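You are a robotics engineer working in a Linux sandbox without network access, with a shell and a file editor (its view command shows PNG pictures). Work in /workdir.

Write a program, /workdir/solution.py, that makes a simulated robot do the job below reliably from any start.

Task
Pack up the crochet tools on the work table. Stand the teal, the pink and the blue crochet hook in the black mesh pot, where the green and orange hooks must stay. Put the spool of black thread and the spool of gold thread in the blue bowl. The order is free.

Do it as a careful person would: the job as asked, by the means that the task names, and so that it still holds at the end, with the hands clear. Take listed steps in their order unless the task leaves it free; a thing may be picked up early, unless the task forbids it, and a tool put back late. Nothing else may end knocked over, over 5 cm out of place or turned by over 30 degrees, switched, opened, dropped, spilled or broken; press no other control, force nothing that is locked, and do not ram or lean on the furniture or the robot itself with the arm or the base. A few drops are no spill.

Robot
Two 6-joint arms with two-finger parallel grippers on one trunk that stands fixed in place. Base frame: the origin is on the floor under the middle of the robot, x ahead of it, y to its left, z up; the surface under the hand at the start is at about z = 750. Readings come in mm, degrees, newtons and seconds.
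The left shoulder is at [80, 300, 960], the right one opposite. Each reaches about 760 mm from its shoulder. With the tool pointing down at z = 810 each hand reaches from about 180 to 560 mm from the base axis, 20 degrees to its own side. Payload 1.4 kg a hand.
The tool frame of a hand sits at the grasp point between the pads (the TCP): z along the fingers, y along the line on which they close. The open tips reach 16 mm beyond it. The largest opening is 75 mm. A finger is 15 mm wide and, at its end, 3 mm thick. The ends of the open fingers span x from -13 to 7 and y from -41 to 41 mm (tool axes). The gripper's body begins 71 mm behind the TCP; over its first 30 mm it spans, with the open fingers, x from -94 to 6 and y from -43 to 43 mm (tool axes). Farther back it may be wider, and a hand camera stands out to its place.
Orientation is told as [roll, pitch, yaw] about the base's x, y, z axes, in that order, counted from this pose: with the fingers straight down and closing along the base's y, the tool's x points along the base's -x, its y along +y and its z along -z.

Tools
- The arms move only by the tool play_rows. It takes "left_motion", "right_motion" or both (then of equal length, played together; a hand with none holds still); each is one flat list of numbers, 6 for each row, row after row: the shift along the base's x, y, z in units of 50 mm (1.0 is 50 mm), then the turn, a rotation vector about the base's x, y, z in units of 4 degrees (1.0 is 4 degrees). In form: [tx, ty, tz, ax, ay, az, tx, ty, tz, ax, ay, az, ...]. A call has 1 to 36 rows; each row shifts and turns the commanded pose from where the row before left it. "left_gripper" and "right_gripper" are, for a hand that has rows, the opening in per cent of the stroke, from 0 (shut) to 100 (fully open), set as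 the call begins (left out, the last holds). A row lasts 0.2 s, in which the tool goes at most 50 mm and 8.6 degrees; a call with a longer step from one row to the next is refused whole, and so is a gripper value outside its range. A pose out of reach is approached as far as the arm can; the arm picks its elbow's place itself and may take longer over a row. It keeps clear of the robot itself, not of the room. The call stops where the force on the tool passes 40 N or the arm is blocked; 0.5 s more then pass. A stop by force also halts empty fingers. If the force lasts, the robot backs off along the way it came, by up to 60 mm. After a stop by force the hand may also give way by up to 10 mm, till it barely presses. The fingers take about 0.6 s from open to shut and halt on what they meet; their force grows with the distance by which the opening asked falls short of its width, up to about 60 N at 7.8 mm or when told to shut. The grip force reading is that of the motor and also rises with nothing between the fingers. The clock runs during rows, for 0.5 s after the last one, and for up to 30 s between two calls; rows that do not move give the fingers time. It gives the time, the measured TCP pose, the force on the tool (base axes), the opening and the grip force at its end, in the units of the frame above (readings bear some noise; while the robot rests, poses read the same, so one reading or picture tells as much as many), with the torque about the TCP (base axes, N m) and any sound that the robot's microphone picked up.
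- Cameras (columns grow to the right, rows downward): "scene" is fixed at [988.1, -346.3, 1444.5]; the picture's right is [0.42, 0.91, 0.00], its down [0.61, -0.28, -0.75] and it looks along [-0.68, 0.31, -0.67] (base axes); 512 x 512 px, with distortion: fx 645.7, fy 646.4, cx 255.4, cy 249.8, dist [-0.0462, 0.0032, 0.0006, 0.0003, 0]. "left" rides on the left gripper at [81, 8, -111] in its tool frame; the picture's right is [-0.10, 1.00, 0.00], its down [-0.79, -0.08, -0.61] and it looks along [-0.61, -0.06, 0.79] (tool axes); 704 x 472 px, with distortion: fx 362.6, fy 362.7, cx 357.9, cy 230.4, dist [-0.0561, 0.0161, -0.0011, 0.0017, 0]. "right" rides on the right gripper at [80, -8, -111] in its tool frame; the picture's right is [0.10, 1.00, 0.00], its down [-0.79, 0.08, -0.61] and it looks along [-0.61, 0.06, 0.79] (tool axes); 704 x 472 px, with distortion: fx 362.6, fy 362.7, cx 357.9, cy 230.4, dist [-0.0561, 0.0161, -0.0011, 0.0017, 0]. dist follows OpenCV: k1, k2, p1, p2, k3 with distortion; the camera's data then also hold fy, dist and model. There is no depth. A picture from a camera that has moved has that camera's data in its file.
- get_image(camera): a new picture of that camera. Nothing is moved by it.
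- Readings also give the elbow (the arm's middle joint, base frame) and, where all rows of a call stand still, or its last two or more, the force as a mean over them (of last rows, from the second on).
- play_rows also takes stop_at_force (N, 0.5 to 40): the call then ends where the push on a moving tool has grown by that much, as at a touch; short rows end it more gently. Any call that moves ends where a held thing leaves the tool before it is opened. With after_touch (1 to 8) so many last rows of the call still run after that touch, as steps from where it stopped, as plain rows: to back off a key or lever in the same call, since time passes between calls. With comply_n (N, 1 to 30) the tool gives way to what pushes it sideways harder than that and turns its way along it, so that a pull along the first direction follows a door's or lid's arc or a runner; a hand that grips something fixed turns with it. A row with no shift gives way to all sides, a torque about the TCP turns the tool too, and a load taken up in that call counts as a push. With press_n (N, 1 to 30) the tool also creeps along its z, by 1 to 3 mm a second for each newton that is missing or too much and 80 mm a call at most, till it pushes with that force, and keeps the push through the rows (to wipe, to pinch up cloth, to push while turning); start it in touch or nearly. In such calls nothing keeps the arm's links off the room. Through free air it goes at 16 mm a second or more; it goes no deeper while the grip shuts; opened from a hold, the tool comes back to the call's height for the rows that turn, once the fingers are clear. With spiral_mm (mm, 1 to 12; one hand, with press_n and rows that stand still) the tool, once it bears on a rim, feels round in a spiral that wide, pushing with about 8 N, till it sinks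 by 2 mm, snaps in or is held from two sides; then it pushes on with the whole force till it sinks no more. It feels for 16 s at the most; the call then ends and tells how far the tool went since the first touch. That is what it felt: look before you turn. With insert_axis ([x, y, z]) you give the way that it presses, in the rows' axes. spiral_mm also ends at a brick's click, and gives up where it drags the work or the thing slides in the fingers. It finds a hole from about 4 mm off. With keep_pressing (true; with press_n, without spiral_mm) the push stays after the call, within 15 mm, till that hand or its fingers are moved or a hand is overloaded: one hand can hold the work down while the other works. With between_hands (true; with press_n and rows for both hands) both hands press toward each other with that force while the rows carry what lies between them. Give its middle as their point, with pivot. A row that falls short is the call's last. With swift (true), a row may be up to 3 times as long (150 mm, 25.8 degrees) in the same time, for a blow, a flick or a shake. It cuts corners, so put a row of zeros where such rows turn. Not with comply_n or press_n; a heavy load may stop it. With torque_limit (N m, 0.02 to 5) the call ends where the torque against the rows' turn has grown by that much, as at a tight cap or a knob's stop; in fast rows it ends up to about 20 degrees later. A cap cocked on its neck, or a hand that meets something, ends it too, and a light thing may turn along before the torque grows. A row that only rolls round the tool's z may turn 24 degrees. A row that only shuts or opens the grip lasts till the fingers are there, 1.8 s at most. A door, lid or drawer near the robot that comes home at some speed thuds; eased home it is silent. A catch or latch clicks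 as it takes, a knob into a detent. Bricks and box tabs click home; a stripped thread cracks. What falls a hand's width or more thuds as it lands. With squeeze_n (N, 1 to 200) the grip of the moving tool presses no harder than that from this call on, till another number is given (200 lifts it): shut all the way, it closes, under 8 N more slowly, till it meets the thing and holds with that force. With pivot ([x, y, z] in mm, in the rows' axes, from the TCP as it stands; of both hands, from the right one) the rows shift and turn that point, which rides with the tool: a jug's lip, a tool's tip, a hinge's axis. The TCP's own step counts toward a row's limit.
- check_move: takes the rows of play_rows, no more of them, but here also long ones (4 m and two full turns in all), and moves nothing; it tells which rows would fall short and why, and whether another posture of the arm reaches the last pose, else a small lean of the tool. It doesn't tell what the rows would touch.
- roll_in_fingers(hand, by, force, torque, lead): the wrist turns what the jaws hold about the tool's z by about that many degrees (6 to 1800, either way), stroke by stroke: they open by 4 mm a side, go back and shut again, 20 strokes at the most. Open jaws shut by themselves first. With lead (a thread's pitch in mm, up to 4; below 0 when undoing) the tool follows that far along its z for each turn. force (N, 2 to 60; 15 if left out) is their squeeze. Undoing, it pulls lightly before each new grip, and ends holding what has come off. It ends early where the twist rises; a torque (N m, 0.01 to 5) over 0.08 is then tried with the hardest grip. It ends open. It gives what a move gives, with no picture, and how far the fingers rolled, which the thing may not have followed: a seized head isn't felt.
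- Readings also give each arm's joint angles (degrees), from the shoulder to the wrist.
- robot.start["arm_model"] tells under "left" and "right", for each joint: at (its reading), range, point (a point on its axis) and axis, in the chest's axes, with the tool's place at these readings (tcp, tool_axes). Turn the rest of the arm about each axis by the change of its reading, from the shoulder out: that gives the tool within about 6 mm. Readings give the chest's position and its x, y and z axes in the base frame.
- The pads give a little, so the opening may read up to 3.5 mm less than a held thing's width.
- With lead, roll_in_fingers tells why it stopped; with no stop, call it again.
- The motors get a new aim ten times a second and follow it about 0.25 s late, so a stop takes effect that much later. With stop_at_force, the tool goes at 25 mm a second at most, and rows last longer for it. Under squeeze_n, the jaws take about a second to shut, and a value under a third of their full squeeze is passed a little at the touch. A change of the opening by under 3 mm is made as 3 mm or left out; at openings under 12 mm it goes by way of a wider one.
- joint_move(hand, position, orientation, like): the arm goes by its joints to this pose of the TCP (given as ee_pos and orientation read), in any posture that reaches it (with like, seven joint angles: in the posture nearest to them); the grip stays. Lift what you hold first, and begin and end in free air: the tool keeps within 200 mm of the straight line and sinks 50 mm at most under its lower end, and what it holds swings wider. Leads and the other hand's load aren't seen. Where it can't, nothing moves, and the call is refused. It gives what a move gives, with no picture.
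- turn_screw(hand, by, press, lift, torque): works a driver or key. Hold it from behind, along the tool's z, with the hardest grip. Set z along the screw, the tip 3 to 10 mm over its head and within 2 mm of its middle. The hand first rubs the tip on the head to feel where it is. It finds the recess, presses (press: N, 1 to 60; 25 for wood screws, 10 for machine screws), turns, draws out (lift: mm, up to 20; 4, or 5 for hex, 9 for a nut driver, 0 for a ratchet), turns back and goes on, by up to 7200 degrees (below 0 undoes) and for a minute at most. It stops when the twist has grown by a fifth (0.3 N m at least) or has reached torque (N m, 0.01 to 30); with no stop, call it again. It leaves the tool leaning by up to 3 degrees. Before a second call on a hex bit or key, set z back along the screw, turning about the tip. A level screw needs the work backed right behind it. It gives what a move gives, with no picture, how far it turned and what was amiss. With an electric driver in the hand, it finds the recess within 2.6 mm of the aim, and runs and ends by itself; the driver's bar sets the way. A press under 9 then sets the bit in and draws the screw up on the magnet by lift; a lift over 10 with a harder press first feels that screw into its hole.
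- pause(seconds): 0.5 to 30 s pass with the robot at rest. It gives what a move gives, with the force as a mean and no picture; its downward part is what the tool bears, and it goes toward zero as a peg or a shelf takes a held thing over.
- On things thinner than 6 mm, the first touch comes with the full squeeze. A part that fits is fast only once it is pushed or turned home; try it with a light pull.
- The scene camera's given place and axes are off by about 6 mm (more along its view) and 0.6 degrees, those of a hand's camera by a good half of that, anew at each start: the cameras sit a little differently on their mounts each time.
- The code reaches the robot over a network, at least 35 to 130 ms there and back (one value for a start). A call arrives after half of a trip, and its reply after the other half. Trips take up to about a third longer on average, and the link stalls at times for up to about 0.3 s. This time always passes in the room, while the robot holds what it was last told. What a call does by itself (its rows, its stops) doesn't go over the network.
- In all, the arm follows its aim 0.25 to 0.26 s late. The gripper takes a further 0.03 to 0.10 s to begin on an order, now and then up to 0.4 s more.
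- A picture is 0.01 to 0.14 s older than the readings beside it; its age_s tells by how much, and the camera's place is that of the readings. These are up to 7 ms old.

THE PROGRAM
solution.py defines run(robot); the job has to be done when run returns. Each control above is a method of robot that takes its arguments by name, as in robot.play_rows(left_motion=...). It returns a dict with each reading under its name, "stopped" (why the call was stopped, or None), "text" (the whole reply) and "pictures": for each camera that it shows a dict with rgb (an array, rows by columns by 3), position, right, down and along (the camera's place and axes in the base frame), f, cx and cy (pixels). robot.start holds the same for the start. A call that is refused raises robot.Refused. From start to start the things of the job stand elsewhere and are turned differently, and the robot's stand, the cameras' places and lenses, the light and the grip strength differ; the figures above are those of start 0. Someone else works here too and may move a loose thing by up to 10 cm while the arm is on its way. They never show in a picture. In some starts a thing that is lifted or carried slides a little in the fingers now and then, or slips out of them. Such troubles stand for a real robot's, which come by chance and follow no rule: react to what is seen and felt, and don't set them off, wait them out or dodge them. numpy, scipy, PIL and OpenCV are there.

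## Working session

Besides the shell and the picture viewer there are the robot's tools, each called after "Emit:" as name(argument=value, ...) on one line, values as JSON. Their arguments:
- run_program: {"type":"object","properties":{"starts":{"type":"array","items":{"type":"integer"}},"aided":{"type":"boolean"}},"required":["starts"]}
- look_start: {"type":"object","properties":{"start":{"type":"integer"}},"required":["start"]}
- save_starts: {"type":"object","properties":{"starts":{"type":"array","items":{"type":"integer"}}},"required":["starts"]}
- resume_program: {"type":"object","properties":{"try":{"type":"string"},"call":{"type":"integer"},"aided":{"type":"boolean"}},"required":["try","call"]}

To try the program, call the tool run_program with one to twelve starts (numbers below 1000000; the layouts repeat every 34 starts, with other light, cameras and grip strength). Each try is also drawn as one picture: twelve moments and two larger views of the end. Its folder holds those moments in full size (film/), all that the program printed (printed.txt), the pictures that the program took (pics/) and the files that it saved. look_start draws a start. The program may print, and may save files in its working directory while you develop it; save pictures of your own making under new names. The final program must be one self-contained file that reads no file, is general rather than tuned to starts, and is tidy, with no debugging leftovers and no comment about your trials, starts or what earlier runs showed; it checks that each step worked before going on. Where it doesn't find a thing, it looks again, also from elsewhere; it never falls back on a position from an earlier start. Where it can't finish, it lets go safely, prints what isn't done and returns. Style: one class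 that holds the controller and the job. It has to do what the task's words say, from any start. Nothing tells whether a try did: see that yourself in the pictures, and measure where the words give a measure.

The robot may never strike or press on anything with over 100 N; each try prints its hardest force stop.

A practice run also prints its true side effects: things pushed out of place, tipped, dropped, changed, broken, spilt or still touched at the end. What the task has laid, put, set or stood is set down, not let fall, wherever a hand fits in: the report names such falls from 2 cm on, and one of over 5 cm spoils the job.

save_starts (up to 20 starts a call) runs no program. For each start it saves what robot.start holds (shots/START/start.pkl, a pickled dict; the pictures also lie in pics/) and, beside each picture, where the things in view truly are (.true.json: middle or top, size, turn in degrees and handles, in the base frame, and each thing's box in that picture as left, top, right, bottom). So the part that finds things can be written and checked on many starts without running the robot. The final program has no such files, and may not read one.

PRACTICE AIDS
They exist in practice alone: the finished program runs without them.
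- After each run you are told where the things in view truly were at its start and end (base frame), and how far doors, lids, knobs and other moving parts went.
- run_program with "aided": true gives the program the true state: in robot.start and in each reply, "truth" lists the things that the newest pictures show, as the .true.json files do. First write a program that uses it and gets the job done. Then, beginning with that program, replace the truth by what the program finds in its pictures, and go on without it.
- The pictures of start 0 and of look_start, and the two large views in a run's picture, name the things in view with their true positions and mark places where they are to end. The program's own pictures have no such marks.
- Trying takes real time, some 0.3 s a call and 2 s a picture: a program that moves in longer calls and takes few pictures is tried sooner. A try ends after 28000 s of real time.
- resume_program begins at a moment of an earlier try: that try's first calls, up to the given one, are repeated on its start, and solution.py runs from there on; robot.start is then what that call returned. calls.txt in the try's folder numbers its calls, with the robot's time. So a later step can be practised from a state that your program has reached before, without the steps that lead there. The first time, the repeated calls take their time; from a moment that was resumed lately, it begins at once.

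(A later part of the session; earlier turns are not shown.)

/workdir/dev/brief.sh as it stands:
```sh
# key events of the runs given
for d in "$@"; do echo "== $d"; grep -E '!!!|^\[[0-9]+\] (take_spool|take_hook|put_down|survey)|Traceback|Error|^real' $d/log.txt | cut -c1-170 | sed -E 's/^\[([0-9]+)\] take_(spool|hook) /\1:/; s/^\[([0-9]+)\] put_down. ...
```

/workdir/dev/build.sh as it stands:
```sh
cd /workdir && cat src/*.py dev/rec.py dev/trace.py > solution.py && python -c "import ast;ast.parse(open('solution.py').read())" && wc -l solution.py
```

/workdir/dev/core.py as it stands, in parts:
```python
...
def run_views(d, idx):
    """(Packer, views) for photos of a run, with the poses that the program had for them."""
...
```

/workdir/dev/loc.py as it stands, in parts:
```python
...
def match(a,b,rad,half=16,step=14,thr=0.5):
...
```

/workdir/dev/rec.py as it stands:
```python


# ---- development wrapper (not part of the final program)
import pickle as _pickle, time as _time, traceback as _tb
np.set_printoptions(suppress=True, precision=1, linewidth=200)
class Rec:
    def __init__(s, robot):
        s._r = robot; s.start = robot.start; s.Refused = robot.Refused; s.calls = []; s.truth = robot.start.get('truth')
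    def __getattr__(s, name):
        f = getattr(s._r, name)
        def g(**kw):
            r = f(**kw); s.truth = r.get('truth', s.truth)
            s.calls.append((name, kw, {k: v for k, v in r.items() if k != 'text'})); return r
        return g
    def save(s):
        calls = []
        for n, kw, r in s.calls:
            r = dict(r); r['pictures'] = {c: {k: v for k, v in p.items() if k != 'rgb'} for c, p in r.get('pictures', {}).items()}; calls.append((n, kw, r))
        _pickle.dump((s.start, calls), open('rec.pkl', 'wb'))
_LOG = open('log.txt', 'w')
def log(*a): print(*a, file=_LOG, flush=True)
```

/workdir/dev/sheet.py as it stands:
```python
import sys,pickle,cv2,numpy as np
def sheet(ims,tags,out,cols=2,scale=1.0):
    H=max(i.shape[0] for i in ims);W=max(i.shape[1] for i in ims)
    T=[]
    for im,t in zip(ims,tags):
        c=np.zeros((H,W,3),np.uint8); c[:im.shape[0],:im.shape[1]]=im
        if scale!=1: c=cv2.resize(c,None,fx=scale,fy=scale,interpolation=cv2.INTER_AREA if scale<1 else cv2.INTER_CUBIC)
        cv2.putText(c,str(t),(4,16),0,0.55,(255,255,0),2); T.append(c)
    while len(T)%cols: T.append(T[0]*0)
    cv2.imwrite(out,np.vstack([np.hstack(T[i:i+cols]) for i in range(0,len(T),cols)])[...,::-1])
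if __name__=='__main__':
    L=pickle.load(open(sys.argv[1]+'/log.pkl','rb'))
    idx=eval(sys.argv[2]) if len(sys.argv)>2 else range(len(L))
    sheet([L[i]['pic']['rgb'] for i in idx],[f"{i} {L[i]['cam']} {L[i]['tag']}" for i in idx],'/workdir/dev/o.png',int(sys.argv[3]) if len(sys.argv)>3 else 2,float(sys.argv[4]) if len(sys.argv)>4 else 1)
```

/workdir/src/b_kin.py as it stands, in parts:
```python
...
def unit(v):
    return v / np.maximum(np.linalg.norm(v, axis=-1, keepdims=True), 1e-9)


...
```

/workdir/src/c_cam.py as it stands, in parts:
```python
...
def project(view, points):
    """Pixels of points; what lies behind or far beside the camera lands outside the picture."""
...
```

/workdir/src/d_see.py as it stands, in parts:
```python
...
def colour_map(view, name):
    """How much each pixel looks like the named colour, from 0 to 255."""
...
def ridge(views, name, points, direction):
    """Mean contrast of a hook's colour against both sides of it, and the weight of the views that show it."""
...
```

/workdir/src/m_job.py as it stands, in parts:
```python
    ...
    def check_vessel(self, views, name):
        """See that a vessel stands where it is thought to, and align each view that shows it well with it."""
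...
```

```bash
cd /workdir; sed -n '/\[179\] take_hook/,/\[197\]/p' runs/022_start2/log.txt | grep -v "find_hook.*None" | cut -c1-190; grep "identify blue" runs/022_start2/log.txt | cut -c1-150; echo; sed -n '/\[137\] take_hook/,/\[152\]/p' runs/022_start13/log.txt | grep -v "find_hook.*None" | cut -c1-190;  grep "identify pink" runs/022_start13/log.txt | cut -c1-150;  sed -n '/\[215\] take_hook/,/\[218\] take/p' runs/022_start13/log.txt | cut -c1-190
```

```text
[179] take_hook blue
 insertion_styles blue -> .
 plan_hook_pick right blue -> <right p[460.2,44.8,767.5] hd90 pit23 yt0 c6.3 opening=28.00 style=[-1.,23.,5.3]>
 [179] approach blue <right p[460.2,44.8,767.5] hd90 pit23 yt0 c6.3 opening=28.00 style=[-1.,23.,5.3]>
  [180] travel right -> at[461.7,46.2,841.2] err[1.5,1.4,3.8] rot0.7 w74.5 g0 F[3.4,2.1,0.8]
  [181] settle right 3.00 2 -> at[459.2,45.,835.2] err[-1.,0.2,-2.2] rot0.3 w74.5 g0 F[-3.4,-1.3,-0.1]
  [182] photo #46 right
  find_hook blue -> <ends=[460.9,175.7,753.,460.5,26.7,753.] score=0.96 share=1.00>
  plan_hook_pick right blue {(np.float64(-1.0), np.float64(23.0)):0} -> <right p[460.6,40.9,767.5] hd90 pit23 yt0 c1.1 opening=28.00 style=[-1.,23.,0.]>
 approach blue <right p[460.2,44.8,767.5] hd90 pit23 yt0 c6.3 opening=28.00 style=[-1.,23.,5.3]> -> <right p[460.6,40.9,767.5] hd90 pit23 yt0 c1.1 opening=28.00 style=[-1.,23.,0.]>
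 [182] grasp blue <right p[460.6,40.9,767.5] hd90 pit23 yt0 c1.1 opening=28.00 style=[-1.,23.,0.]> None
  [183] set_opening right 28.00 -> at[458.,44.7,833.9] err[-2.2,-0.1,-3.6] rot0.7 w27.6 g0 F[-6.5,-4.8,-0.3]
  [184] glide right [460.6,40.9,791.5] -> at[461.8,40.9,795.6] err[1.3,0.1,4.1] rot0.6 w27.6 g0 F[-0.1,0.9,2.2]
  [185] glide right [460.6,40.9,779.5] -> at[459.7,39.7,776.2] err[-0.8,-1.1,-3.2] rot0.3 w27.6 g0 F[-3.7,-1.9,0.7]
  [186] settle right 2.50 2 -> at[462.3,41.7,780.8] err[1.8,0.9,1.4] rot0.2 w27.6 g0 F[3.8,2.5,-0.1]
  [187] glide right [460.6,40.9,765.5] -> at[462.3,41.3,771.3] err[1.8,0.5,5.9] rot0.5 w27.6 g0 F[-0.1,-0.4,2.5]
  [188] glide right [460.6,40.9,762.5] -> at[462.3,41.4,771.] err[1.8,0.6,8.6] rot0.6 w27.6 g0 F[1.4,-0.8,4.7]
  [189] glide right [460.6,40.9,759.5] -> at[462.4,41.7,770.4] err[1.9,0.9,11.] rot0.6 w27.6 g0 F[0.5,0.3,5.]
  [190] glide right [460.6,40.9,756.5] -> at[462.5,41.8,770.3] err[2.,1.,13.9] rot0.6 w27.6 g1 F[0.8,-0.3,6.5]
  [191] set_opening right 0 7 -> at[459.,43.2,770.7] err[-1.5,2.4,14.3] rot0.7 w0.0 g43 F[-3.3,-3.,4.1]
!!! [191] check_grip: the blue hook is not between the fingers
[191] recover 
 [193] set_opening right 28.00 -> at[465.2,45.1,770.8] err[4.7,4.3,14.4] rot1.3 w28.0 g0 F[-1.8,-1.1,5.3]
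 [195] glide right [458.3,44.7,834.4] -> at[457.8,44.5,829.7] err[-0.5,-0.1,-4.7] rot0.3 w28.0 g0 F[-2.7,-3.,-2.9]
 [196] travel right -> at[331.3,-339.1,985.3] err[1.3,0.9,0.3] rot0.3 w28.0 g0 F[3.1,0.2,1.5]
[197] survey 
 identify blue False -> <ends=[459.1,27.8,753.,459.,176.8,753.] score=0.82 share=1.00>
 identify blue False -> <ends=[453.4,-65.3,753.,455.3,83.7,753.] score=0.80 share=1.00>

[137] take_hook pink
 insertion_styles pink -> .
 plan_hook_pick right pink -> <right p[417.6,-19.3,766.] hd84 pit0 yt0 c2.8 opening=28.00 style=[1.,0.,1.5]>
 [137] approach pink <right p[417.6,-19.3,766.] hd84 pit0 yt0 c2.8 opening=28.00 style=[1.,0.,1.5]>
  [138] travel right -> at[417.5,-20.1,837.8] err[0.,-0.7,1.8] rot0.5 w74.9 g0 F[-4.,-4.4,0.1]
  [139] photo #36 right
  find_hook pink -> <ends=[404.1,-152.6,752.2,418.7,-4.3,752.2] score=0.45 share=0.50>
  find_hook blue -> <ends=[470.8,213.,753.,474.5,64.1,753.] score=0.74 share=0.80>
  plan_hook_pick right pink {(np.float64(1.0), np.float64(0.0)):0} -> <right p[417.3,-18.8,766.] hd-96 pit0 yt0 c1.4 opening=28.00 style=[1.,0.,0.]>
 approach pink <right p[417.6,-19.3,766.] hd84 pit0 yt0 c2.8 opening=28.00 style=[1.,0.,1.5]> -> <right p[417.3,-18.8,766.] hd-96 pit0 yt0 c1.4 opening=28.00 style=[1.,0.,0.]>
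 [139] grasp pink <right p[417.3,-18.8,766.] hd-96 pit0 yt0 c1.4 opening=28.00 style=[1.,0.,0.]> None
  [140] set_opening right 28.00 -> at[418.9,-18.7,837.1] err[1.4,0.6,1.1] rot0.5 w27.8 g0 F[-0.7,-1.1,0.4]
  [141] glide right [417.3,-18.8,790.] -> at[417.5,-18.1,791.9] err[0.2,0.7,2.] rot0.3 w27.8 g0 F[-0.7,-0.5,1.3]
  [142] glide right [417.3,-18.8,778.] -> at[415.6,-19.6,778.] err[-1.6,-0.7,-0.] rot0.4 w27.8 g0 F[0.2,-0.5,0.8]
  [143] glide right [417.3,-18.8,764.] -> at[415.9,-19.1,765.] err[-1.3,-0.3,1.] rot0.4 w27.8 g0 F[-2.,-1.8,3.1]
  [144] glide right [417.3,-18.8,761.] -> at[416.,-19.2,764.9] err[-1.2,-0.4,3.9] rot0.3 w27.8 g0 F[0.8,0.7,2.9]
  [145] set_opening right 0 7 -> at[416.1,-18.9,764.8] err[-1.1,-0.1,3.9] rot0.4 w3.5 g24 F[0.1,-0.4,3.4]
!!! [146] play: the right arm's move was cut short (stopped in row 10 (right hand): the held thing left the tool; the commanded pose is now the measured one)
[146] recover 
 [148] set_opening right 28.00 -> at[415.8,-20.,830.8] err[-0.2,0.3,0.1] rot0.1 w28.0 g0 F[-0.1,0.,0.4]
 [150] glide right [418.7,-18.8,837.] -> at[417.7,-18.9,834.] err[-1.,-0.1,-3.] rot0.6 w28.0 g0 F[1.9,2.7,-1.1]
 [151] travel right -> at[331.8,-338.1,984.4] err[1.8,1.9,-0.6] rot0.4 w28.0 g0 F[4.6,0.6,1.4]
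[152] survey 
 identify pink False -> <ends=[403.8,-153.1,752.2,418.8,-4.9,752.2] score=0.96 share=1.00>
 identify pink False -> <ends=[415.3,-5.4,752.2,403.1,-153.9,752.2] score=0.95 share=1.00>
[215] take_hook blue
 insertion_styles blue -> .
 plan_hook_pick right blue -> <right p[474.9,49.4,767.5] hd91 pit23 yt0 c10.0 opening=28.00 style=[-1.,23.,7.4]>
 plan_relay blue -> <left p[473.3,119.,767.5] hd-89 pit23 yt0 c6.6 opening=28.00 style=[-1.,23.,0.6]>
 [215] approach blue <left p[473.3,119.,767.5] hd-89 pit23 yt0 c6.6 opening=28.00 style=[-1.,23.,0.6]>
  [216] travel left -> at[472.1,119.,838.] err[-1.2,0.,0.6] rot0.4 w75.0 g0 F[-4.2,1.7,0.]
  [217] photo #60 left
  find_hook blue -> <ends=[469.5,213.5,753.,476.9,64.7,753.] score=0.60 share=0.60>
take_hook blue -> True
park  -> None
[218] take_hook blue
```

```bash
cd /workdir; sh dev/build.sh
```

```text
1800 solution.py
```

Emit:
run_program(starts=[5,10,11,14,17,18])

```text
start 5: the program ran to its end; ended at 699 s after 308 calls; force stops 0; side effects: none; picture: runs/023_start5/film.png
truly, at the start (base frame, mm): crochet hook middle [604.0, 132.0, 752.0], turned 94.0 degrees; hook pot middle [670.0, -270.0, 799.0], turned 0.0 degrees; crochet hook middle [466.0, 69.0, 752.0], turned 99.0 degrees; crochet hook middle [548.0, 38.0, 753.0], turned 85.0 degrees; thread spool middle [759.0, 87.0, 778.0], turned -57.0 degrees; sorting bowl middle [560.0, -140.0, 773.0], turned 0.0 degrees; thread spool middle [736.0, 28.0, 778.0], turned 4.0 degrees; crochet hook middle [661.0, -260.0, 817.0], turned 95.0 degrees; crochet hook middle [677.0, -259.0, 817.0], turned 96.0 degrees; banded yarn skein middle [712.0, -145.0, 774.0]; yarn end middle [742.0, -262.0, 751.0]; fringed eye patch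 middle [746.0, 229.0, 752.0], its own corners [[631.0, 176.0, 752.0], [828.0, 124.0, 752.0], [865.0, 266.0, 752.0], [673.0, 341.0, 752.0]], 100% lying open; wool needle middle [615.0, -10.0, 751.0], turned 158.0 degrees; yarn skein middle [703.0, -41.0, 770.0]; part-used yarn skein middle [786.0, -178.0, 769.0]
truly, at the end (base frame, mm): crochet hook middle [680.0, -248.0, 822.0], turned -66.0 degrees; hook pot middle [670.0, -270.0, 799.0], turned 0.0 degrees; crochet hook middle [677.0, -281.0, 817.0], turned 86.0 degrees; crochet hook middle [662.0, -281.0, 818.0], turned 99.0 degrees; thread spool middle [565.0, -155.0, 782.0], turned -72.0 degrees; sorting bowl middle [560.0, -140.0, 773.0], turned 0.0 degrees; thread spool middle [546.0, -128.0, 782.0], turned -52.0 degrees; crochet hook middle [666.0, -261.0, 816.0], turned 96.0 degrees; crochet hook middle [672.0, -259.0, 816.0], turned 96.0 degrees
Looking again, because the teal hook is not between the fingers.
Looking again, because the teal hook is not seen standing in the pot.
All is packed.

start 10: the program ran to its end; ended at 470 s after 210 calls; force stops 0; side effects: none; picture: runs/023_start10/film.png
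truly, at the start (base frame, mm): crochet hook middle [520.0, 174.0, 752.0], turned 90.0 degrees; hook pot middle [620.0, -170.0, 799.0], turned 0.0 degrees; crochet hook middle [408.0, 97.0, 752.0], turned 95.0 degrees; crochet hook middle [471.0, 132.0, 753.0], turned 96.0 degrees; thread spool middle [614.0, 135.0, 778.0], turned 90.0 degrees; sorting bowl middle [537.0, -23.0, 773.0], turned -86.0 degrees; thread spool middle [665.0, 140.0, 778.0], turned 82.0 degrees; crochet hook middle [611.0, -160.0, 817.0], turned 95.0 degrees; crochet hook middle [627.0, -159.0, 817.0], turned 96.0 degrees; wool needle middle [565.0, 90.0, 751.0], turned 158.0 degrees; fringed eye patch middle [696.0, 329.0, 752.0], its own corners [[581.0, 276.0, 752.0], [778.0, 224.0, 752.0], [815.0, 366.0, 752.0], [623.0, 441.0, 752.0]], 100% lying open; yarn end middle [692.0, -162.0, 751.0]; yarn skein middle [653.0, 59.0, 770.0]; banded yarn skein middle [662.0, -45.0, 774.0]; part-used yarn skein middle [736.0, -78.0, 769.0]
truly, at the end (base frame, mm): crochet hook middle [627.0, -185.0, 816.0], turned 66.0 degrees; hook pot middle [620.0, -170.0, 799.0], turned 0.0 degrees; crochet hook middle [612.0, -187.0, 822.0], turned 104.0 degrees; crochet hook middle [605.0, -183.0, 820.0], turned 98.0 degrees; thread spool middle [544.0, -29.0, 782.0], turned 73.0 degrees; sorting bowl middle [537.0, -23.0, 773.0], turned -86.0 degrees; thread spool middle [522.0, -13.0, 782.0], turned 82.0 degrees; crochet hook middle [613.0, -160.0, 817.0], turned 94.0 degrees; crochet hook middle [623.0, -159.0, 816.0], turned 98.0 degrees; wool needle middle [565.0, 90.0, 751.0], turned 158.0 degrees; fringed eye patch middle [696.0, 329.0, 752.0], its own corners [[581.0, 276.0, 752.0], [778.0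, 224.0, 752.0], [815.0, 366.0, 752.0], [623.0, 441.0, 752.0]], 100% lying open
All is packed.

start 11: the program ran to its end; ended at 866 s after 383 calls; force stops 0; side effects: none; picture: runs/023_start11/film.png
truly, at the start (base frame, mm): crochet hook middle [509.0, 154.0, 752.0], turned 78.0 degrees; hook pot middle [620.0, -220.0, 799.0], turned 0.0 degrees; crochet hook middle [432.0, 87.0, 752.0], turned 103.0 degrees; crochet hook middle [432.0, -103.0, 753.0], turned -86.0 degrees; thread spool middle [643.0, 97.0, 778.0], turned 124.0 degrees; sorting bowl middle [532.0, -65.0, 773.0], turned 166.0 degrees; thread spool middle [560.0, 121.0, 778.0], turned 16.0 degrees; crochet hook middle [611.0, -210.0, 817.0], turned 95.0 degrees; crochet hook middle [627.0, -209.0, 817.0], turned 96.0 degrees; fringed eye patch middle [696.0, 279.0, 752.0], its own corners [[581.0, 226.0, 752.0], [778.0, 174.0, 752.0], [815.0, 316.0, 752.0], [623.0, 391.0, 752.0]], 100% lying open; yarn end middle [692.0, -212.0, 751.0]; wool needle middle [565.0, 40.0, 751.0], turned 158.0 degrees; banded yarn skein middle [662.0, -95.0, 774.0]; part-used yarn skein middle [736.0, -128.0, 769.0]; yarn skein middle [653.0, 9.0, 770.0]
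truly, at the end (base frame, mm): crochet hook middle [610.0, -210.0, 816.0], turned 87.0 degrees; hook pot middle [620.0, -220.0, 799.0], turned 0.0 degrees; crochet hook middle [606.0, -233.0, 819.0], turned 100.0 degrees; crochet hook middle [629.0, -234.0, 819.0], turned -104.0 degrees; thread spool middle [545.0, -71.0, 782.0], turned 106.0 degrees; sorting bowl middle [532.0, -65.0, 773.0], turned 166.0 degrees; thread spool middle [519.0, -54.0, 782.0], turned -4.0 degrees; crochet hook middle [617.0, -209.0, 816.0], turned 88.0 degrees; crochet hook middle [626.0, -209.0, 816.0], turned 94.0 degrees; fringed eye patch middle [696.0, 279.0, 752.0], its own corners [[581.0, 226.0, 752.0], [778.0, 174.0, 752.0], [815.0, 316.0, 752.0], [623.0, 391.0, 752.0]], 100% lying open
Looking again, because the right arm's move was cut short (stopped in row 11 (right hand): the held thing left the tool; the commanded pose is now the measured one).
Looking again, because the teal hook is not seen where it was.
Looking again, because the teal hook is not between the fingers.
Looking again, because the teal hook is not seen where it was.
All is packed.

start 14: the program ran to its end; ended at 537 s after 247 calls; force stops 0; side effects: none; picture: runs/023_start14/film.png
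truly, at the start (base frame, mm): crochet hook middle [520.0, 124.0, 752.0], turned 90.0 degrees; hook pot middle [620.0, -220.0, 799.0], turned 0.0 degrees; crochet hook middle [425.0, 80.0, 752.0], turned 91.0 degrees; crochet hook middle [490.0, 135.0, 753.0], turned 103.0 degrees; thread spool middle [711.0, 67.0, 778.0], turned -141.0 degrees; sorting bowl middle [531.0, -68.0, 773.0], turned -78.0 degrees; thread spool middle [540.0, 77.0, 778.0], turned -90.0 degrees; crochet hook middle [611.0, -210.0, 817.0], turned 95.0 degrees; crochet hook middle [627.0, -209.0, 817.0], turned 96.0 degrees; fringed eye patch middle [696.0, 279.0, 752.0], its own corners [[581.0, 226.0, 752.0], [778.0, 174.0, 752.0], [815.0, 316.0, 752.0], [623.0, 391.0, 752.0]], 100% lying open; yarn end middle [692.0, -212.0, 751.0]; wool needle middle [565.0, 40.0, 751.0], turned 158.0 degrees; banded yarn skein middle [662.0, -95.0, 774.0]; part-used yarn skein middle [736.0, -128.0, 769.0]; yarn skein middle [653.0, 9.0, 770.0]; yarn tangle middle [760.0, -62.0, 762.0]
truly, at the end (base frame, mm): crochet hook middle [628.0, -234.0, 816.0], turned 71.0 degrees; hook pot middle [620.0, -220.0, 799.0], turned 0.0 degrees; crochet hook middle [613.0, -239.0, 823.0], turned 121.0 degrees; crochet hook middle [632.0, -226.0, 818.0], turned 109.0 degrees; thread spool middle [547.0, -72.0, 782.0], turned -156.0 degrees; sorting bowl middle [531.0, -68.0, 773.0], turned -78.0 degrees; thread spool middle [515.0, -57.0, 782.0], turned -88.0 degrees; crochet hook middle [611.0, -210.0, 817.0], turned 95.0 degrees; crochet hook middle [622.0, -209.0, 816.0], turned 98.0 degrees; fringed eye patch middle [696.0, 279.0, 752.0], its own corners [[581.0, 226.0, 752.0], [778.0, 174.0, 752.0],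 [815.0, 316.0, 752.0], [623.0, 391.0, 752.0]], 100% lying open; wool needle middle [565.0, 40.0, 751.0], turned 158.0 degrees; yarn end middle [692.0, -212.0, 751.0]
All is packed.

start 17: the program ran to its end; ended at 609 s after 269 calls; force stops 0; side effects: none; picture: runs/023_start17/film.png
truly, at the start (base frame, mm): crochet hook middle [528.0, 208.0, 752.0], turned 93.0 degrees; hook pot middle [620.0, -270.0, 799.0], turned 0.0 degrees; crochet hook middle [443.0, 98.0, 752.0], turned 102.0 degrees; crochet hook middle [480.0, 45.0, 753.0], turned 90.0 degrees; thread spool middle [713.0, -14.0, 778.0], turned -99.0 degrees; sorting bowl middle [512.0, -148.0, 773.0], turned 163.0 degrees; thread spool middle [681.0, 50.0, 778.0], turned -42.0 degrees; crochet hook middle [611.0, -260.0, 817.0], turned 95.0 degrees; crochet hook middle [627.0, -259.0, 817.0], turned 96.0 degrees; yarn end middle [692.0, -262.0, 751.0]; banded yarn skein middle [662.0, -145.0, 774.0]; fringed eye patch middle [696.0, 229.0, 752.0], its own corners [[581.0, 176.0, 752.0], [778.0, 124.0, 752.0], [815.0, 266.0, 752.0], [623.0, 341.0, 752.0]], 100% lying open; wool needle middle [565.0, -10.0, 751.0], turned 158.0 degrees; part-used yarn skein middle [736.0, -178.0, 769.0]; yarn skein middle [653.0, -41.0, 770.0]; yarn tangle middle [760.0, -112.0, 762.0]
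truly, at the end (base frame, mm): crochet hook middle [632.0, -255.0, 818.0], turned 111.0 degrees; hook pot middle [620.0, -270.0, 799.0], turned 0.0 degrees; crochet hook middle [608.0, -259.0, 818.0], turned -90.0 degrees; crochet hook middle [601.0, -257.0, 822.0], turned -96.0 degrees; thread spool middle [524.0, -137.0, 782.0], turned -97.0 degrees; sorting bowl middle [512.0, -148.0, 773.0], turned 163.0 degrees; thread spool middle [500.0, -156.0, 782.0], turned -35.0 degrees; crochet hook middle [614.0, -260.0, 817.0], turned 92.0 degrees; crochet hook middle [623.0, -259.0, 816.0], turned 99.0 degrees; yarn end middle [692.0, -262.0, 751.0]; banded yarn skein middle [662.0, -145.0, 774.0]; fringed eye patch middle [696.0, 229.0, 752.0], its own corners [[581.0, 176.0, 752.0], [778.0, 124.0, 752.0], [815.0, 266.0, 752.0], [623.0, 341.0, 752.0]], 100% lying open
Looking again, because the right arm's move was cut short (stopped in row 10 (right hand): the held thing left the tool; the commanded pose is now the measured one).
All is packed.

start 18: the program ran to its end; ended at 707 s after 328 calls; force stops 0; side effects: none; picture: runs/023_start18/film.png
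truly, at the start (base frame, mm): crochet hook middle [592.0, 145.0, 752.0], turned 94.0 degrees; hook pot middle [670.0, -220.0, 799.0], turned 0.0 degrees; crochet hook middle [490.0, 75.0, 752.0], turned 90.0 degrees; crochet hook middle [461.0, -82.0, 753.0], turned -97.0 degrees; thread spool middle [704.0, 83.0, 778.0], turned 141.0 degrees; sorting bowl middle [556.0, -135.0, 773.0], turned -97.0 degrees; thread spool middle [628.0, 127.0, 778.0], turned -167.0 degrees; crochet hook middle [661.0, -210.0, 817.0], turned 95.0 degrees; crochet hook middle [677.0, -209.0, 817.0], turned 96.0 degrees; wool needle middle [615.0, 40.0, 751.0], turned 158.0 degrees; fringed eye patch middle [746.0, 279.0, 752.0], its own corners [[631.0, 226.0, 752.0], [828.0, 174.0, 752.0], [865.0, 316.0, 752.0], [673.0, 391.0, 752.0]], 100% lying open; yarn end middle [742.0, -212.0, 751.0]; banded yarn skein middle [712.0, -95.0, 774.0]; yarn skein middle [703.0, 9.0, 770.0]; part-used yarn skein middle [786.0, -128.0, 769.0]
truly, at the end (base frame, mm): crochet hook middle [663.0, -232.0, 816.0], turned 103.0 degrees; hook pot middle [670.0, -220.0, 799.0], turned 0.0 degrees; crochet hook middle [656.0, -207.0, 819.0], turned -100.0 degrees; crochet hook middle [679.0, -240.0, 823.0], turned -117.0 degrees; thread spool middle [567.0, -137.0, 782.0], turned 131.0 degrees; sorting bowl middle [556.0, -135.0, 773.0], turned -97.0 degrees; thread spool middle [530.0, -127.0, 782.0], turned -159.0 degrees; crochet hook middle [666.0, -210.0, 816.0], turned 91.0 degrees; crochet hook middle [677.0, -209.0, 817.0], turned 96.0 degrees
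Looking again, because the blue hook keeps moving in the fingers.
Looking again, because not yet in its place: the gold spool.
All is packed.
```

```bash
cd /workdir; sh dev/brief.sh runs/023_start5 runs/023_start11 runs/023_start17 runs/023_start18; cat > dev/ctx.sh <<'EOF'
# ctx.sh RUN FROM TO : log between two call numbers, condensed
awk -v a=$2 -v b=$3 '{ if (match($0, /\[[0-9]+\] /)) n = substr($0, RSTART+1, RLENGTH-3)+0; if (n>=a && n<=b) print }' /workdir/runs/$1/log.txt | grep -v "find_hook.*None\|^park\|plan_view\|^ *approach \|insertion_styles\|find_vessel" | sed -E 's/ F\[.*//; s/ rot[0-9.]+//; s/\(np.float64\(([^)]*)\), np.float64\(([^)]*)\)\)/\1,\2/' | cut -c1-${4:-175}
EOF
```

```text
== runs/023_start5
0:SURVEY 35:black 62:gold 87:teal 98:LAY 109:teal !!! [119] check_grip: the teal hook is not between the fingers 125:SURVEY 158:pink 194:blue 233:teal !!! [263] stand_hook: the teal hook is not seen standing in the pot 267:SURVEY real 650.0026681423187 cpu 122.549203744 
== runs/023_start11
0:SURVEY 35:black 59:gold 82:teal 92:LAY 101:teal 136:pink !!! [145] play: the right arm's move was cut short (stopped in row 11 (right hand): the held thing left the tool; the commanded pose is now the measured one) 151:SURVEY 183:pink 218:blue 255:teal !!! [258] approach: the teal hook is not seen where it was 261:SURVEY 292:teal !!! [299] check_grip: the teal hook is not between the fingers 305:SURVEY 337:teal !!! [339] approach: the teal hook is not seen where it was 342:SURVEY real 868.5694098472595 cpu 201.987836959 
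== runs/023_start17
0:SURVEY 35:black 60:gold 84:teal 94:LAY 105:teal 139:pink 174:blue !!! [187] play: the right arm's move was cut short (stopped in row 10 (right hand): the held thing left the tool; the commanded pose is now the measured one) 193:SURVEY 225:blue real 585.5167281627655 cpu 93.077206462 
== runs/023_start18
0:SURVEY 35:black 59:gold 85:teal 99:LAY 108:teal 144:pink 176:blue !!! [208] stand_hook: the blue hook keeps moving in the fingers 213:SURVEY 287:SURVEY real 703.4696040153503 cpu 123.37910239200001 
```

```bash
cd /workdir; sh dev/ctx.sh 023_start11 100 136 | grep -v "glide\|settle\|travel\|set_op\|fit_rim"; grep "identify teal" runs/023_start11/log.txt | cut -c1-150;  sh dev/ctx.sh 023_start11 255 258;  sh dev/ctx.sh 023_start11 292 299 | grep -v "settle\|travel"
```

```text
[101] take_hook teal
 plan_hook_pick right teal -> <right p[494.4,66.2,767.4] hd60 pit30 yt0 c4.7 opening=28.00 style=[-1.,30.,3.5]>
 [101] approach teal <right p[494.4,66.2,767.4] hd60 pit30 yt0 c4.7 opening=28.00 style=[-1.,30.,3.5]>
  [104] photo #28 right
  find_hook teal -> <ends=[487.9,57.9,752.,561.1,187.7,752.] score=0.80 share=1.00>
  find_hook pink -> <ends=[418.,161.9,752.2,448.9,16.2,752.2] score=0.63 share=0.68>
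  plan_hook_pick right teal {-1.0,30.0:0} -> <right p[494.,68.9,767.4] hd61 pit30 yt0 c1.3 opening=28.00 style=[-1.,30.,0.]>
 [104] grasp teal <right p[494.,68.9,767.4] hd61 pit30 yt0 c1.3 opening=28.00 style=[-1.,30.,0.]> None
take_hook teal -> True
[113] stand_hook 
 plan_insertion teal [18.6,0.,7.,-110.5,0.,81.5] -> <right p[589.1,-225.9,893.] hd70 pit51 yt7 c2.5 up=[-0.1,0.2,1.] gap=7.53>
 [117] photo #29 left
 [118] photo #30 scene
 find_hook teal 2.50 -> <ends=[580.,-184.5,1036.1,590.4,-211.6,890.] score=0.72 share=0.75>
 measure_grip  -> [1.7,-0.,-1.2]
 [122] photo #31 left
 [123] photo #32 scene
 find_hook teal 2.50 -> <ends=[586.1,-195.7,978.,597.2,-223.4,832.] score=0.75 share=0.82>
 measure_grip  -> [1.9,-0.4,-0.7]
 [126] release 24 [-8.6,-23.9,37.1]
 [128] inspect_pot 
  [131] photo #33 right
  [133] photo #34 left
  [134] photo #35 scene
  find_hook teal -> <ends=[604.3,-248.8,756.3,609.4,-167.,880.8] score=0.69 share=1.00>
  find_hook green -> <ends=[631.8,-250.8,756.1,623.4,-166.3,878.5] score=0.76 share=1.00>
  find_hook orange -> <ends=[614.5,-167.1,878.7,615.8,-251.7,756.] score=0.84 share=1.00>
[136] take_hook pink
 plan_hook_pick right pink -> <right p[445.9,30.,767.5] hd102 pit23 yt0 c5.6 opening=28.00 style=[-1.,23.,4.5]>
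 [136] approach pink <right p[445.9,30.,767.5] hd102 pit23 yt0 c5.6 opening=28.00 style=[-1.,23.,4.5]>
 identify teal False -> <ends=[495.6,80.6,752.,525.4,226.5,752.] score=0.81 share=1.00>
 identify teal True -> <ends=[603.8,-249.6,755.3,608.8,-167.9,879.8] score=0.50 share=1.00>
 identify teal False -> <ends=[613.4,-134.9,925.2,609.9,-219.1,802.3] score=0.28 share=1.00>
 identify teal False -> <ends=[613.9,-133.8,927.5,610.,-217.9,804.5] score=0.26 share=1.00>
 identify teal False -> <ends=[609.1,-239.3,772.6,612.4,-155.5,895.8] score=0.32 share=1.00>
[255] take_hook teal
 plan_hook_pick right teal -> <right p[608.4,-152.,912.9] hd48 pit49 yt-16 c4.9 opening=28.00 style=[1.,12.,2.7]>
 [255] approach teal <right p[608.4,-152.,912.9] hd48 pit49 yt-16 c4.9 opening=28.00 style=[1.,12.,2.7]>
  [256] travel right -> at[601.5,-150.9,985.6] err[-0.8,-2.1,3.7] w74.9 g0
  [257] settle right 3.00 2 -> at[602.5,-148.5,984.7] err[0.2,0.3,2.8] w74.9 g0
  [258] photo #70 right
!!! [258] approach: the teal hook is not seen where it was
[258] recover 
[292] take_stock 
 fit_rim bowl [532.5,-68.,796.] [1.,0.,0.,1.,0.,0.] -> <centre=[535.1,-63.8,796.] score=0.67>
 fit_rim pot [621.,-219.5,848.] [1.,0.,0.,1.,0.,0.] -> <centre=[621.5,-219.7,848.] score=0.63>
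 identify gold True -> <ends=[521.6,-53.9,754.,521.6,-53.9,810.] score=0.42>
 identify black True -> <ends=[546.7,-71.9,754.,546.7,-71.9,810.] score=0.42>
 identify teal False -> <ends=[613.4,-134.9,925.2,609.9,-219.1,802.3] score=0.28 share=1.00>
 identify pink True -> <ends=[600.1,-194.1,756.1,611.1,-271.9,882.8] score=0.81 share=1.00>
 identify blue True -> <ends=[640.1,-192.9,757.2,619.3,-273.7,880.7] score=0.38 share=1.00>
 identify green True -> <ends=[627.7,-217.5,804.1,623.6,-131.9,926.] score=0.26 share=1.00>
 identify orange True -> <ends=[616.7,-251.6,757.,619.2,-165.6,878.7] score=0.40 share=1.00>
[292] take_hook teal
 plan_hook_pick right teal -> <right p[603.,-151.2,917.9] hd31 pit56 yt-24 c11.8 opening=28.00 style=[1.,12.,2.7]>
 plan_relay teal -> <right p[602.7,-159.7,905.6] hd31 pit56 yt-24 c14.3 opening=28.00 style=[1.,12.,0.]>
 [292] approach teal <right p[603.,-151.2,917.9] hd31 pit56 yt-24 c11.8 opening=28.00 style=[1.,12.,2.7]>
  [294] photo #86 right
  plan_hook_pick right teal {1.0,12.0:0} -> <right p[603.,-151.2,917.9] hd31 pit56 yt-24 c9.1 opening=28.00 style=[1.,12.,0.]>
 [294] grasp teal <right p[603.,-151.2,917.9] hd31 pit56 yt-24 c9.1 opening=28.00 style=[1.,12.,0.]> None
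  [295] set_opening right 28.00 -> at[596.2,-143.1,985.6] err[0.4,1.7,-0.3] w28.0 g0
  [296] glide right [595.9,-144.8,939.9] -> at[596.,-144.7,942.6] err[0.1,0.1,2.7] w28.0 g0
  [297] glide right [599.4,-148.,928.9] -> at[597.7,-149.8,928.9] err[-1.6,-1.8,0.] w28.0 g0
  [298] glide right [603.,-151.2,917.9] -> at[603.4,-151.1,918.8] err[0.4,0.1,0.9] w28.0 g0
  [299] set_opening right 0 7 -> at[603.4,-151.6,916.] err[0.5,-0.4,-1.8] w0.0 g30
!!! [299] check_grip: the teal hook is not between the fingers
[299] recover 
```

```bash
cd /workdir; sh dev/ctx.sh 023_start18 176 290 | grep -v "settle\|travel\|set_op\|fit_rim\|identify"; grep "identify gold" runs/023_start18/log.txt | cut -c1-150
```

```text
[176] take_hook blue
 plan_hook_pick right blue -> <right p[454.5,-140.4,766.7] hd83 pit24 yt0 c3.7 opening=28.00 style=[1.,24.,1.7]>
 [176] approach blue <right p[454.5,-140.4,766.7] hd83 pit24 yt0 c3.7 opening=28.00 style=[1.,24.,1.7]>
  [178] photo #44 right
  find_hook blue -> <ends=[470.6,-8.,753.,453.4,-156.,753.] score=0.78 share=0.79>
  plan_hook_pick right blue {1.0,24.0:0} -> <right p[455.2,-140.6,766.7] hd83 pit24 yt0 c2.1 opening=28.00 style=[1.,24.,0.]>
 [178] grasp blue <right p[455.2,-140.6,766.7] hd83 pit24 yt0 c2.1 opening=28.00 style=[1.,24.,0.]> None
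  [180] glide right [455.2,-140.6,790.7] -> at[456.6,-140.5,791.5] err[1.5,0.1,0.8] w28.1 g0
  [181] glide right [455.2,-140.6,778.7] -> at[455.,-140.9,778.2] err[-0.2,-0.3,-0.4] w28.1 g0
  [182] glide right [455.2,-140.6,764.7] -> at[455.3,-140.9,766.5] err[0.2,-0.3,1.9] w28.1 g0
  [183] glide right [455.2,-140.6,761.7] -> at[455.4,-140.8,766.3] err[0.2,-0.2,4.7] w28.1 g0
  [185] glide right [455.2,-140.6,836.7] -> at[455.,-139.7,834.4] err[-0.1,1.,-2.3] w4.6 g23
take_hook blue -> True
[185] stand_hook 
 plan_insertion blue [-19.7,0.,6.2,116.4,0.,66.8] -> <right p[678.,-225.2,887.9] hd-7 pit58 yt12 c1.2 up=[0.1,-0.2,1.] gap=10.00>
 [191] photo #45 left
 [192] photo #46 scene
 find_hook blue 2.50 -> <ends=[694.9,-223.,872.8,702.6,-260.,1017.] score=0.62 share=0.87>
 measure_grip  -> [13.,2.4,9.]
 plan_insertion blue [-4.6,1.1,10.7,129.4,2.4,75.7] -> <right p[675.6,-205.3,905.] hd24 pit59 yt-10 c1.2 up=[0.,0.2,1.] gap=12.42>
 [198] photo #47 left
 [199] photo #48 scene
 find_hook blue 2.50 -> <ends=[688.6,-170.3,1050.7,688.6,-201.4,905.] score=0.65 share=0.79>
 measure_grip  -> [-12.1,-3.3,-4.7]
 plan_insertion blue [-17.4,-0.7,7.4,117.3,-0.9,71.] -> <right p[677.9,-225.1,891.] hd-7 pit57 yt12 c1.2 up=[0.1,-0.2,1.] gap=10.00>
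 [203] photo #49 left
 [204] photo #50 scene
 find_hook blue 2.50 -> <ends=[702.3,-257.4,1013.7,689.4,-217.7,870.7] score=0.61 share=0.89>
 measure_grip  -> [16.6,5.8,4.8]
 plan_insertion blue [-0.7,2.,12.2,134.,4.9,75.9] -> <right p[676.3,-205.,909.1] hd24 pit60 yt-11 c1.1 up=[0.,0.2,1.] gap=12.42>
 [207] photo #51 left
 [208] photo #52 scene
 find_hook blue 2.50 -> <ends=[689.4,-171.1,1051.1,690.1,-202.3,905.4] score=0.63 share=0.80>
 measure_grip  -> [-15.3,-6.1,-4.4]
!!! [208] stand_hook: the blue hook keeps moving in the fingers
[208] recover 
[213] survey 
[244] take_stock 
[244] stand_hook 
 plan_insertion blue [-16.,-0.9,7.7,118.7,-1.1,71.5] -> <right p[684.7,-223.2,893.8] hd-9 pit58 yt10 c1.7 up=[0.1,-0.2,1.] gap=9.41>
 [250] photo #68 left
 [251] photo #69 scene
 find_hook blue 2.50 -> <ends=[709.1,-222.7,877.6,707.3,-248.9,1024.3] score=0.69 share=0.85>
 measure_grip  -> [1.6,5.,13.9]
 plan_insertion blue [-7.5,2.8,8.7,120.3,3.8,85.4] -> <right p[680.7,-239.3,901.] hd-8 pit57 yt11 c2.2 up=[0.,-0.2,1.] gap=9.41>
 [254] photo #70 left
 [255] photo #71 scene
 find_hook blue 2.50 -> <ends=[692.8,-270.2,1042.,692.2,-239.3,896.3] score=0.60 share=0.79>
 measure_grip  -> [-6.5,-1.5,-3.2]
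 [256] glide right [680.5,-261.,1011.7] -> at[680.4,-260.8,1005.4] err[-0.,0.3,-6.2] w4.6 g23
 [257] glide right [680.5,-258.5,999.9] -> at[680.1,-259.4,997.4] err[-0.3,-0.8,-2.5] w4.6 g24
 [260] glide right [680.5,-251.7,967.6] -> at[681.,-251.,973.5] err[0.6,0.8,5.9] w4.6 g24
 [261] photo #72 left
 [262] photo #73 scene
 find_hook blue 2.50 -> <ends=[695.2,-224.1,836.4,692.7,-254.6,982.2] score=0.68 share=0.79>
 measure_grip  -> [-0.2,-0.2,0.4]
 [263] glide right [680.5,-244.5,933.4] -> at[680.3,-244.6,938.7] err[-0.1,-0.,5.4] w4.6 g23
 [264] glide right [680.5,-239.2,907.9] -> at[680.7,-239.4,908.7] err[0.3,-0.2,0.9] w4.6 g24
 [265] glide right [680.5,-236.3,894.2] -> at[680.2,-236.8,895.6] err[-0.2,-0.5,1.4] w4.6 g23
 [265] release 24 [-27.7,3.8,35.2]
  [267] glide right [652.7,-232.5,929.4] -> at[654.,-232.9,923.2] err[1.4,-0.4,-6.1] w23.5 g0
 [267] inspect_pot 
  [270] photo #74 right
  [272] photo #75 left
  [273] photo #76 scene
  find_hook teal -> <ends=[651.5,-188.8,756.5,671.3,-274.,877.1] score=0.67 share=1.00>
  find_hook pink -> <ends=[648.,-245.3,757.4,661.1,-167.4,883.8] score=0.83 share=1.00>
  find_hook blue -> <ends=[664.3,-265.8,889.,692.3,-209.8,753.8] score=0.84 share=1.00>
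  find_hook green -> <ends=[679.,-249.6,757.9,671.2,-163.8,879.5] score=0.63 share=1.00>
  find_hook orange -> <ends=[664.8,-252.2,755.7,665.,-165.5,876.9] score=0.65 share=1.00>
[275] inspect_bowl right
 [277] photo #77 right
 [278] photo #78 scene
 find_spool gold 754.00 False -> <ends=[535.3,-126.2,754.,535.3,-126.2,810.] score=0.13>
 find_spool gold 756.00 True -> <ends=[581.9,-136.2,766.,527.4,-123.3,766.] score=0.10>
 find_spool black 754.00 False -> <ends=[567.4,-136.4,754.,567.4,-136.4,810.] score=0.85>
 find_spool black 756.00 True -> <ends=[586.3,-137.2,766.,531.8,-124.2,766.] score=0.15>
[278] inspect_pot 
 [280] photo #79 right
 [282] photo #80 left
 [283] photo #81 scene
 find_hook teal -> <ends=[651.6,-188.7,756.4,671.2,-274.,877.] score=0.67 share=1.00>
 find_hook pink -> <ends=[661.,-167.9,883.3,647.9,-245.4,756.8] score=0.84 share=1.00>
 find_hook blue -> <ends=[664.5,-265.8,888.9,692.3,-209.9,753.6] score=0.84 share=1.00>
 find_hook green -> <ends=[671.2,-164.,878.8,679.1,-249.7,757.2] score=0.64 share=1.00>
 find_hook orange -> <ends=[664.9,-252.3,755.4,665.,-165.8,876.7] score=0.65 share=1.00>
[283] recover 
[287] survey 
 identify gold False -> <ends=[629.7,126.9,750.,629.7,126.9,806.] score=0.80>
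 identify gold True -> None
 identify gold False -> None
```

```bash
cd /workdir/dev; cat > t24.py <<'EOF'
# t24.py RUN:idx,... : photos with the first find_hook result after them drawn in
from core import *
from sheet import sheet
import re
ims=[];tags=[]
for spec in sys.argv[1].split('+'):
    d,idx=spec.split(':'); L=open(f'/workdir/runs/{d}/log.txt').read().split('\n')
    for i in map(int,idx.split(',')):
        m,(v,)=run_views(d,[i]); k=next(k for k,l in enumerate(L) if f'photo #{i} ' in l); im=v.rgb.copy(); got=False
        for l in L[k+1:k+14]:
            mm=re.search(r'(find_hook|find_spool) (\w+) .*?<ends=(\[.*?\]) score=([\d.]+)',l)
            if mm:
                got=True; e=np.array(eval(mm.group(3))).reshape(2,3)
                for u in project(v,e): cv2.circle(im,tuple(int(round(x)) for x in u),6,{'teal':(0,255,255),'pink':(255,0,255),'green':(0,255,0),'orange':(255,128,0)}.get(mm.group(2),(255,255,0)),1)
            elif got and 'find_' not in l: break
        ims.append(im); tags.append(f'{d} {i}')
sheet(ims,tags,'o.png',int(sys.argv[2]),float(sys.argv[3]))
EOF
python t24.py 023_start18:45,46,47,49,68,77 3 0.75; sh ctx.sh 023_start5 258 263 | grep -v "travel\|settle"; grep "identify teal" ../runs/023_start5/log.txt | cut -c1-150
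```

```text
  [259] set_opening right 75.00 -> at[621.3,-304.8,959.6] err[0.5,-1.1,1.2] w74.9 g0
  [260] photo #65 right
  [262] photo #66 left
  [263] photo #67 scene
  fit_rim pot [677.3,-271.5,848.] [0.8,-0.2,-0.2,-1.,0.5,0.] -> <centre=[677.,-271.7,847.8] score=0.70>
  fit_rim pot [677.3,-271.5,848.] [0.2,-0.8,-0.2,-0.5,1.,0.] -> <centre=[683.,-267.3,846.1] score=0.54>
  fit_rim pot [677.3,-271.5,848.] [-0.7,0.2,0.1,1.,0.7,-0.] -> <centre=[677.7,-271.2,847.7] score=0.47>
  find_hook teal -> <ends=[658.7,-200.4,948.7,685.,-256.1,813.] score=0.26 share=1.00>
  find_hook pink -> <ends=[662.,-299.4,877.9,596.3,-165.8,883.5] score=0.51 share=1.00>
  find_hook blue -> <ends=[654.4,-310.8,908.7,641.9,-228.1,785.3] score=0.52 share=1.00>
  find_hook green -> <ends=[671.1,-224.9,874.,685.6,-307.7,751.] score=0.25 share=1.00>
  find_hook orange -> <ends=[663.4,-222.9,878.7,676.6,-306.8,756.4] score=0.60 share=1.00>
!!! [263] stand_hook: the teal hook is not seen standing in the pot
[263] recover 
 identify teal False -> <ends=[606.6,203.1,752.,615.8,54.4,752.] score=0.84 share=1.00>
 identify teal False -> <ends=[505.5,-123.7,752.,505.6,-272.7,752.] score=0.94 share=1.00>
 identify teal False -> <ends=[697.9,-278.6,755.9,673.1,-221.,891.1] score=0.34 share=1.00>
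```

View /workdir/dev/o.png

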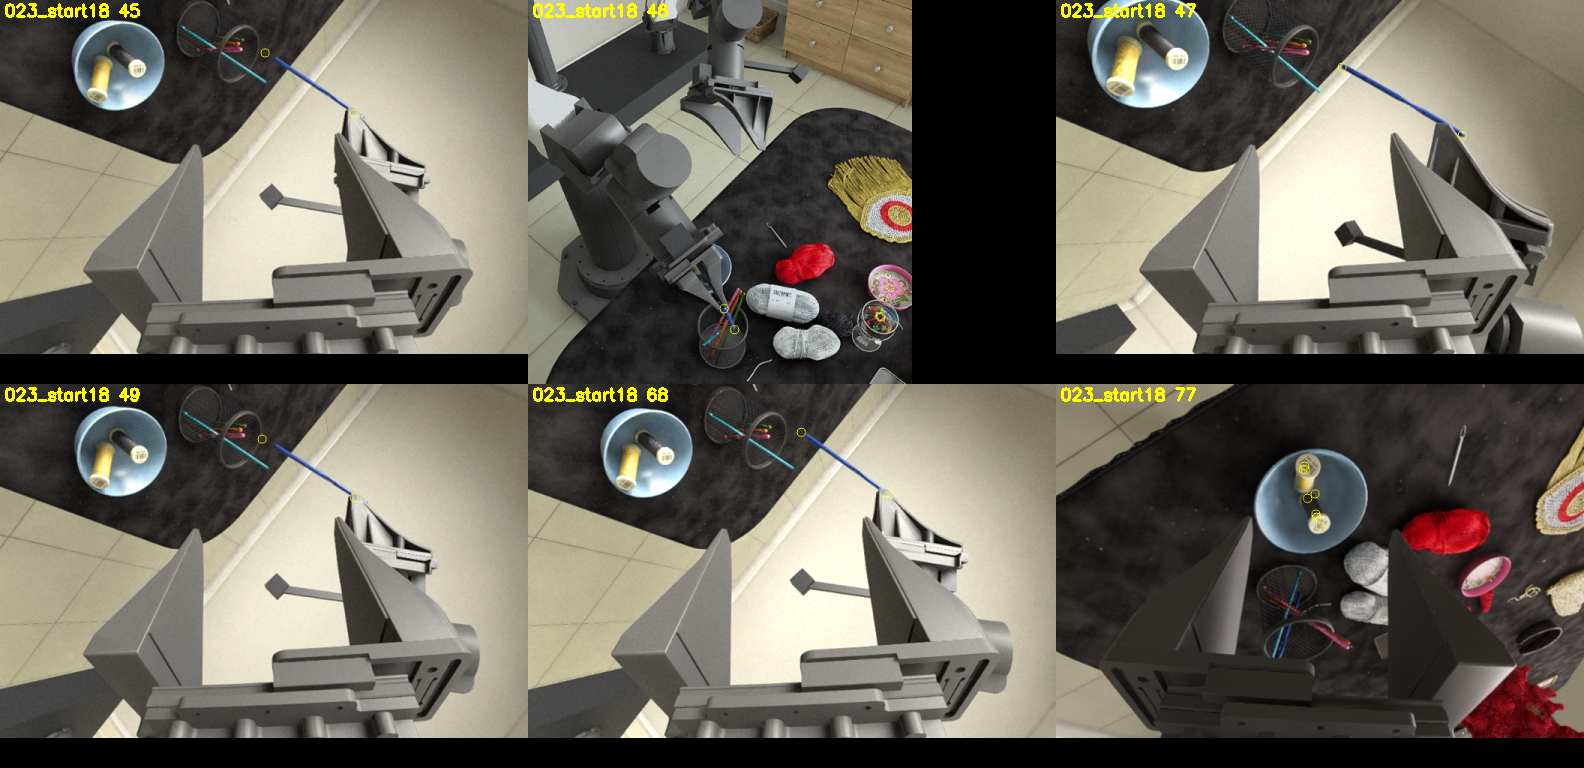

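```bash
cd /workdir/dev; cat > t25.py <<'EOF'
from core import *
from sheet import sheet
m,views=run_views('023_start18',[45,46]); m.check_vessel(views,'pot')
e=np.array([694.9,-223.,872.8,702.6,-260.,1017.]).reshape(2,3); d=unit(e[1]-e[0]); pts=e[0]+np.arange(-15,185,8.)[:,None]*d
np.set_printoptions(precision=2)
for v in views:
    c,w=ridge([v],'blue',pts,d); print(v.name,'\n',c,'\n',w)
ims=[]
for v in views:
    u=project(v,e.mean(0)).astype(int); sl=np.s_[max(u[1]-90,0):max(u[1]-90,0)+180,u[0]-110:u[0]+110]
    im=v.rgb.copy(); im[v.hidden>0]=im[v.hidden>0]//2+np.array([0,60,0],np.uint8)
    ims+=[im[sl],np.dstack([colour_map(v,'blue')]*3)[sl]]
m,views=run_views('023_start18',[77,78])
for v in views:
    u=project(v,m.bowl).astype(int); sl=np.s_[max(u[1]-90,0):max(u[1]-90,0)+180,u[0]-110:u[0]+110]
    ims+=[v.rgb[sl],np.dstack([colour_map(v,n) for n in ('white','gold','black')])[sl]]
sheet(ims,['']*8,'o.png',4,1.8)
EOF
python t25.py
```

```text
left 
 [0.   0.   0.   0.   1.   1.   1.   0.92 0.91 0.9  0.89 0.98 0.85 0.74 0.69 0.32 0.37 0.47 0.   0.   0.   0.   0.   0.   0.  ] 
 [0.54 0.54 0.55 0.55 0.55 0.55 0.55 0.55 0.56 0.56 0.56 0.56 0.56 0.56 0.56 0.56 0.56 0.56 0.   0.   0.   0.   0.   0.   0.  ]
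scene 
 [0.   0.02 0.59 0.62 0.81 0.94 0.89 0.92 0.99 0.91 0.84 1.   1.   1.   0.   0.   0.   0.   0.   0.   0.   0.   0.   0.   0.  ] 
 [0.52 0.52 0.53 0.53 0.53 0.54 0.54 0.55 0.55 0.55 0.56 0.56 0.57 0.57 0.   0.   0.   0.   0.   0.   0.   0.   0.   0.   0.  ]
```

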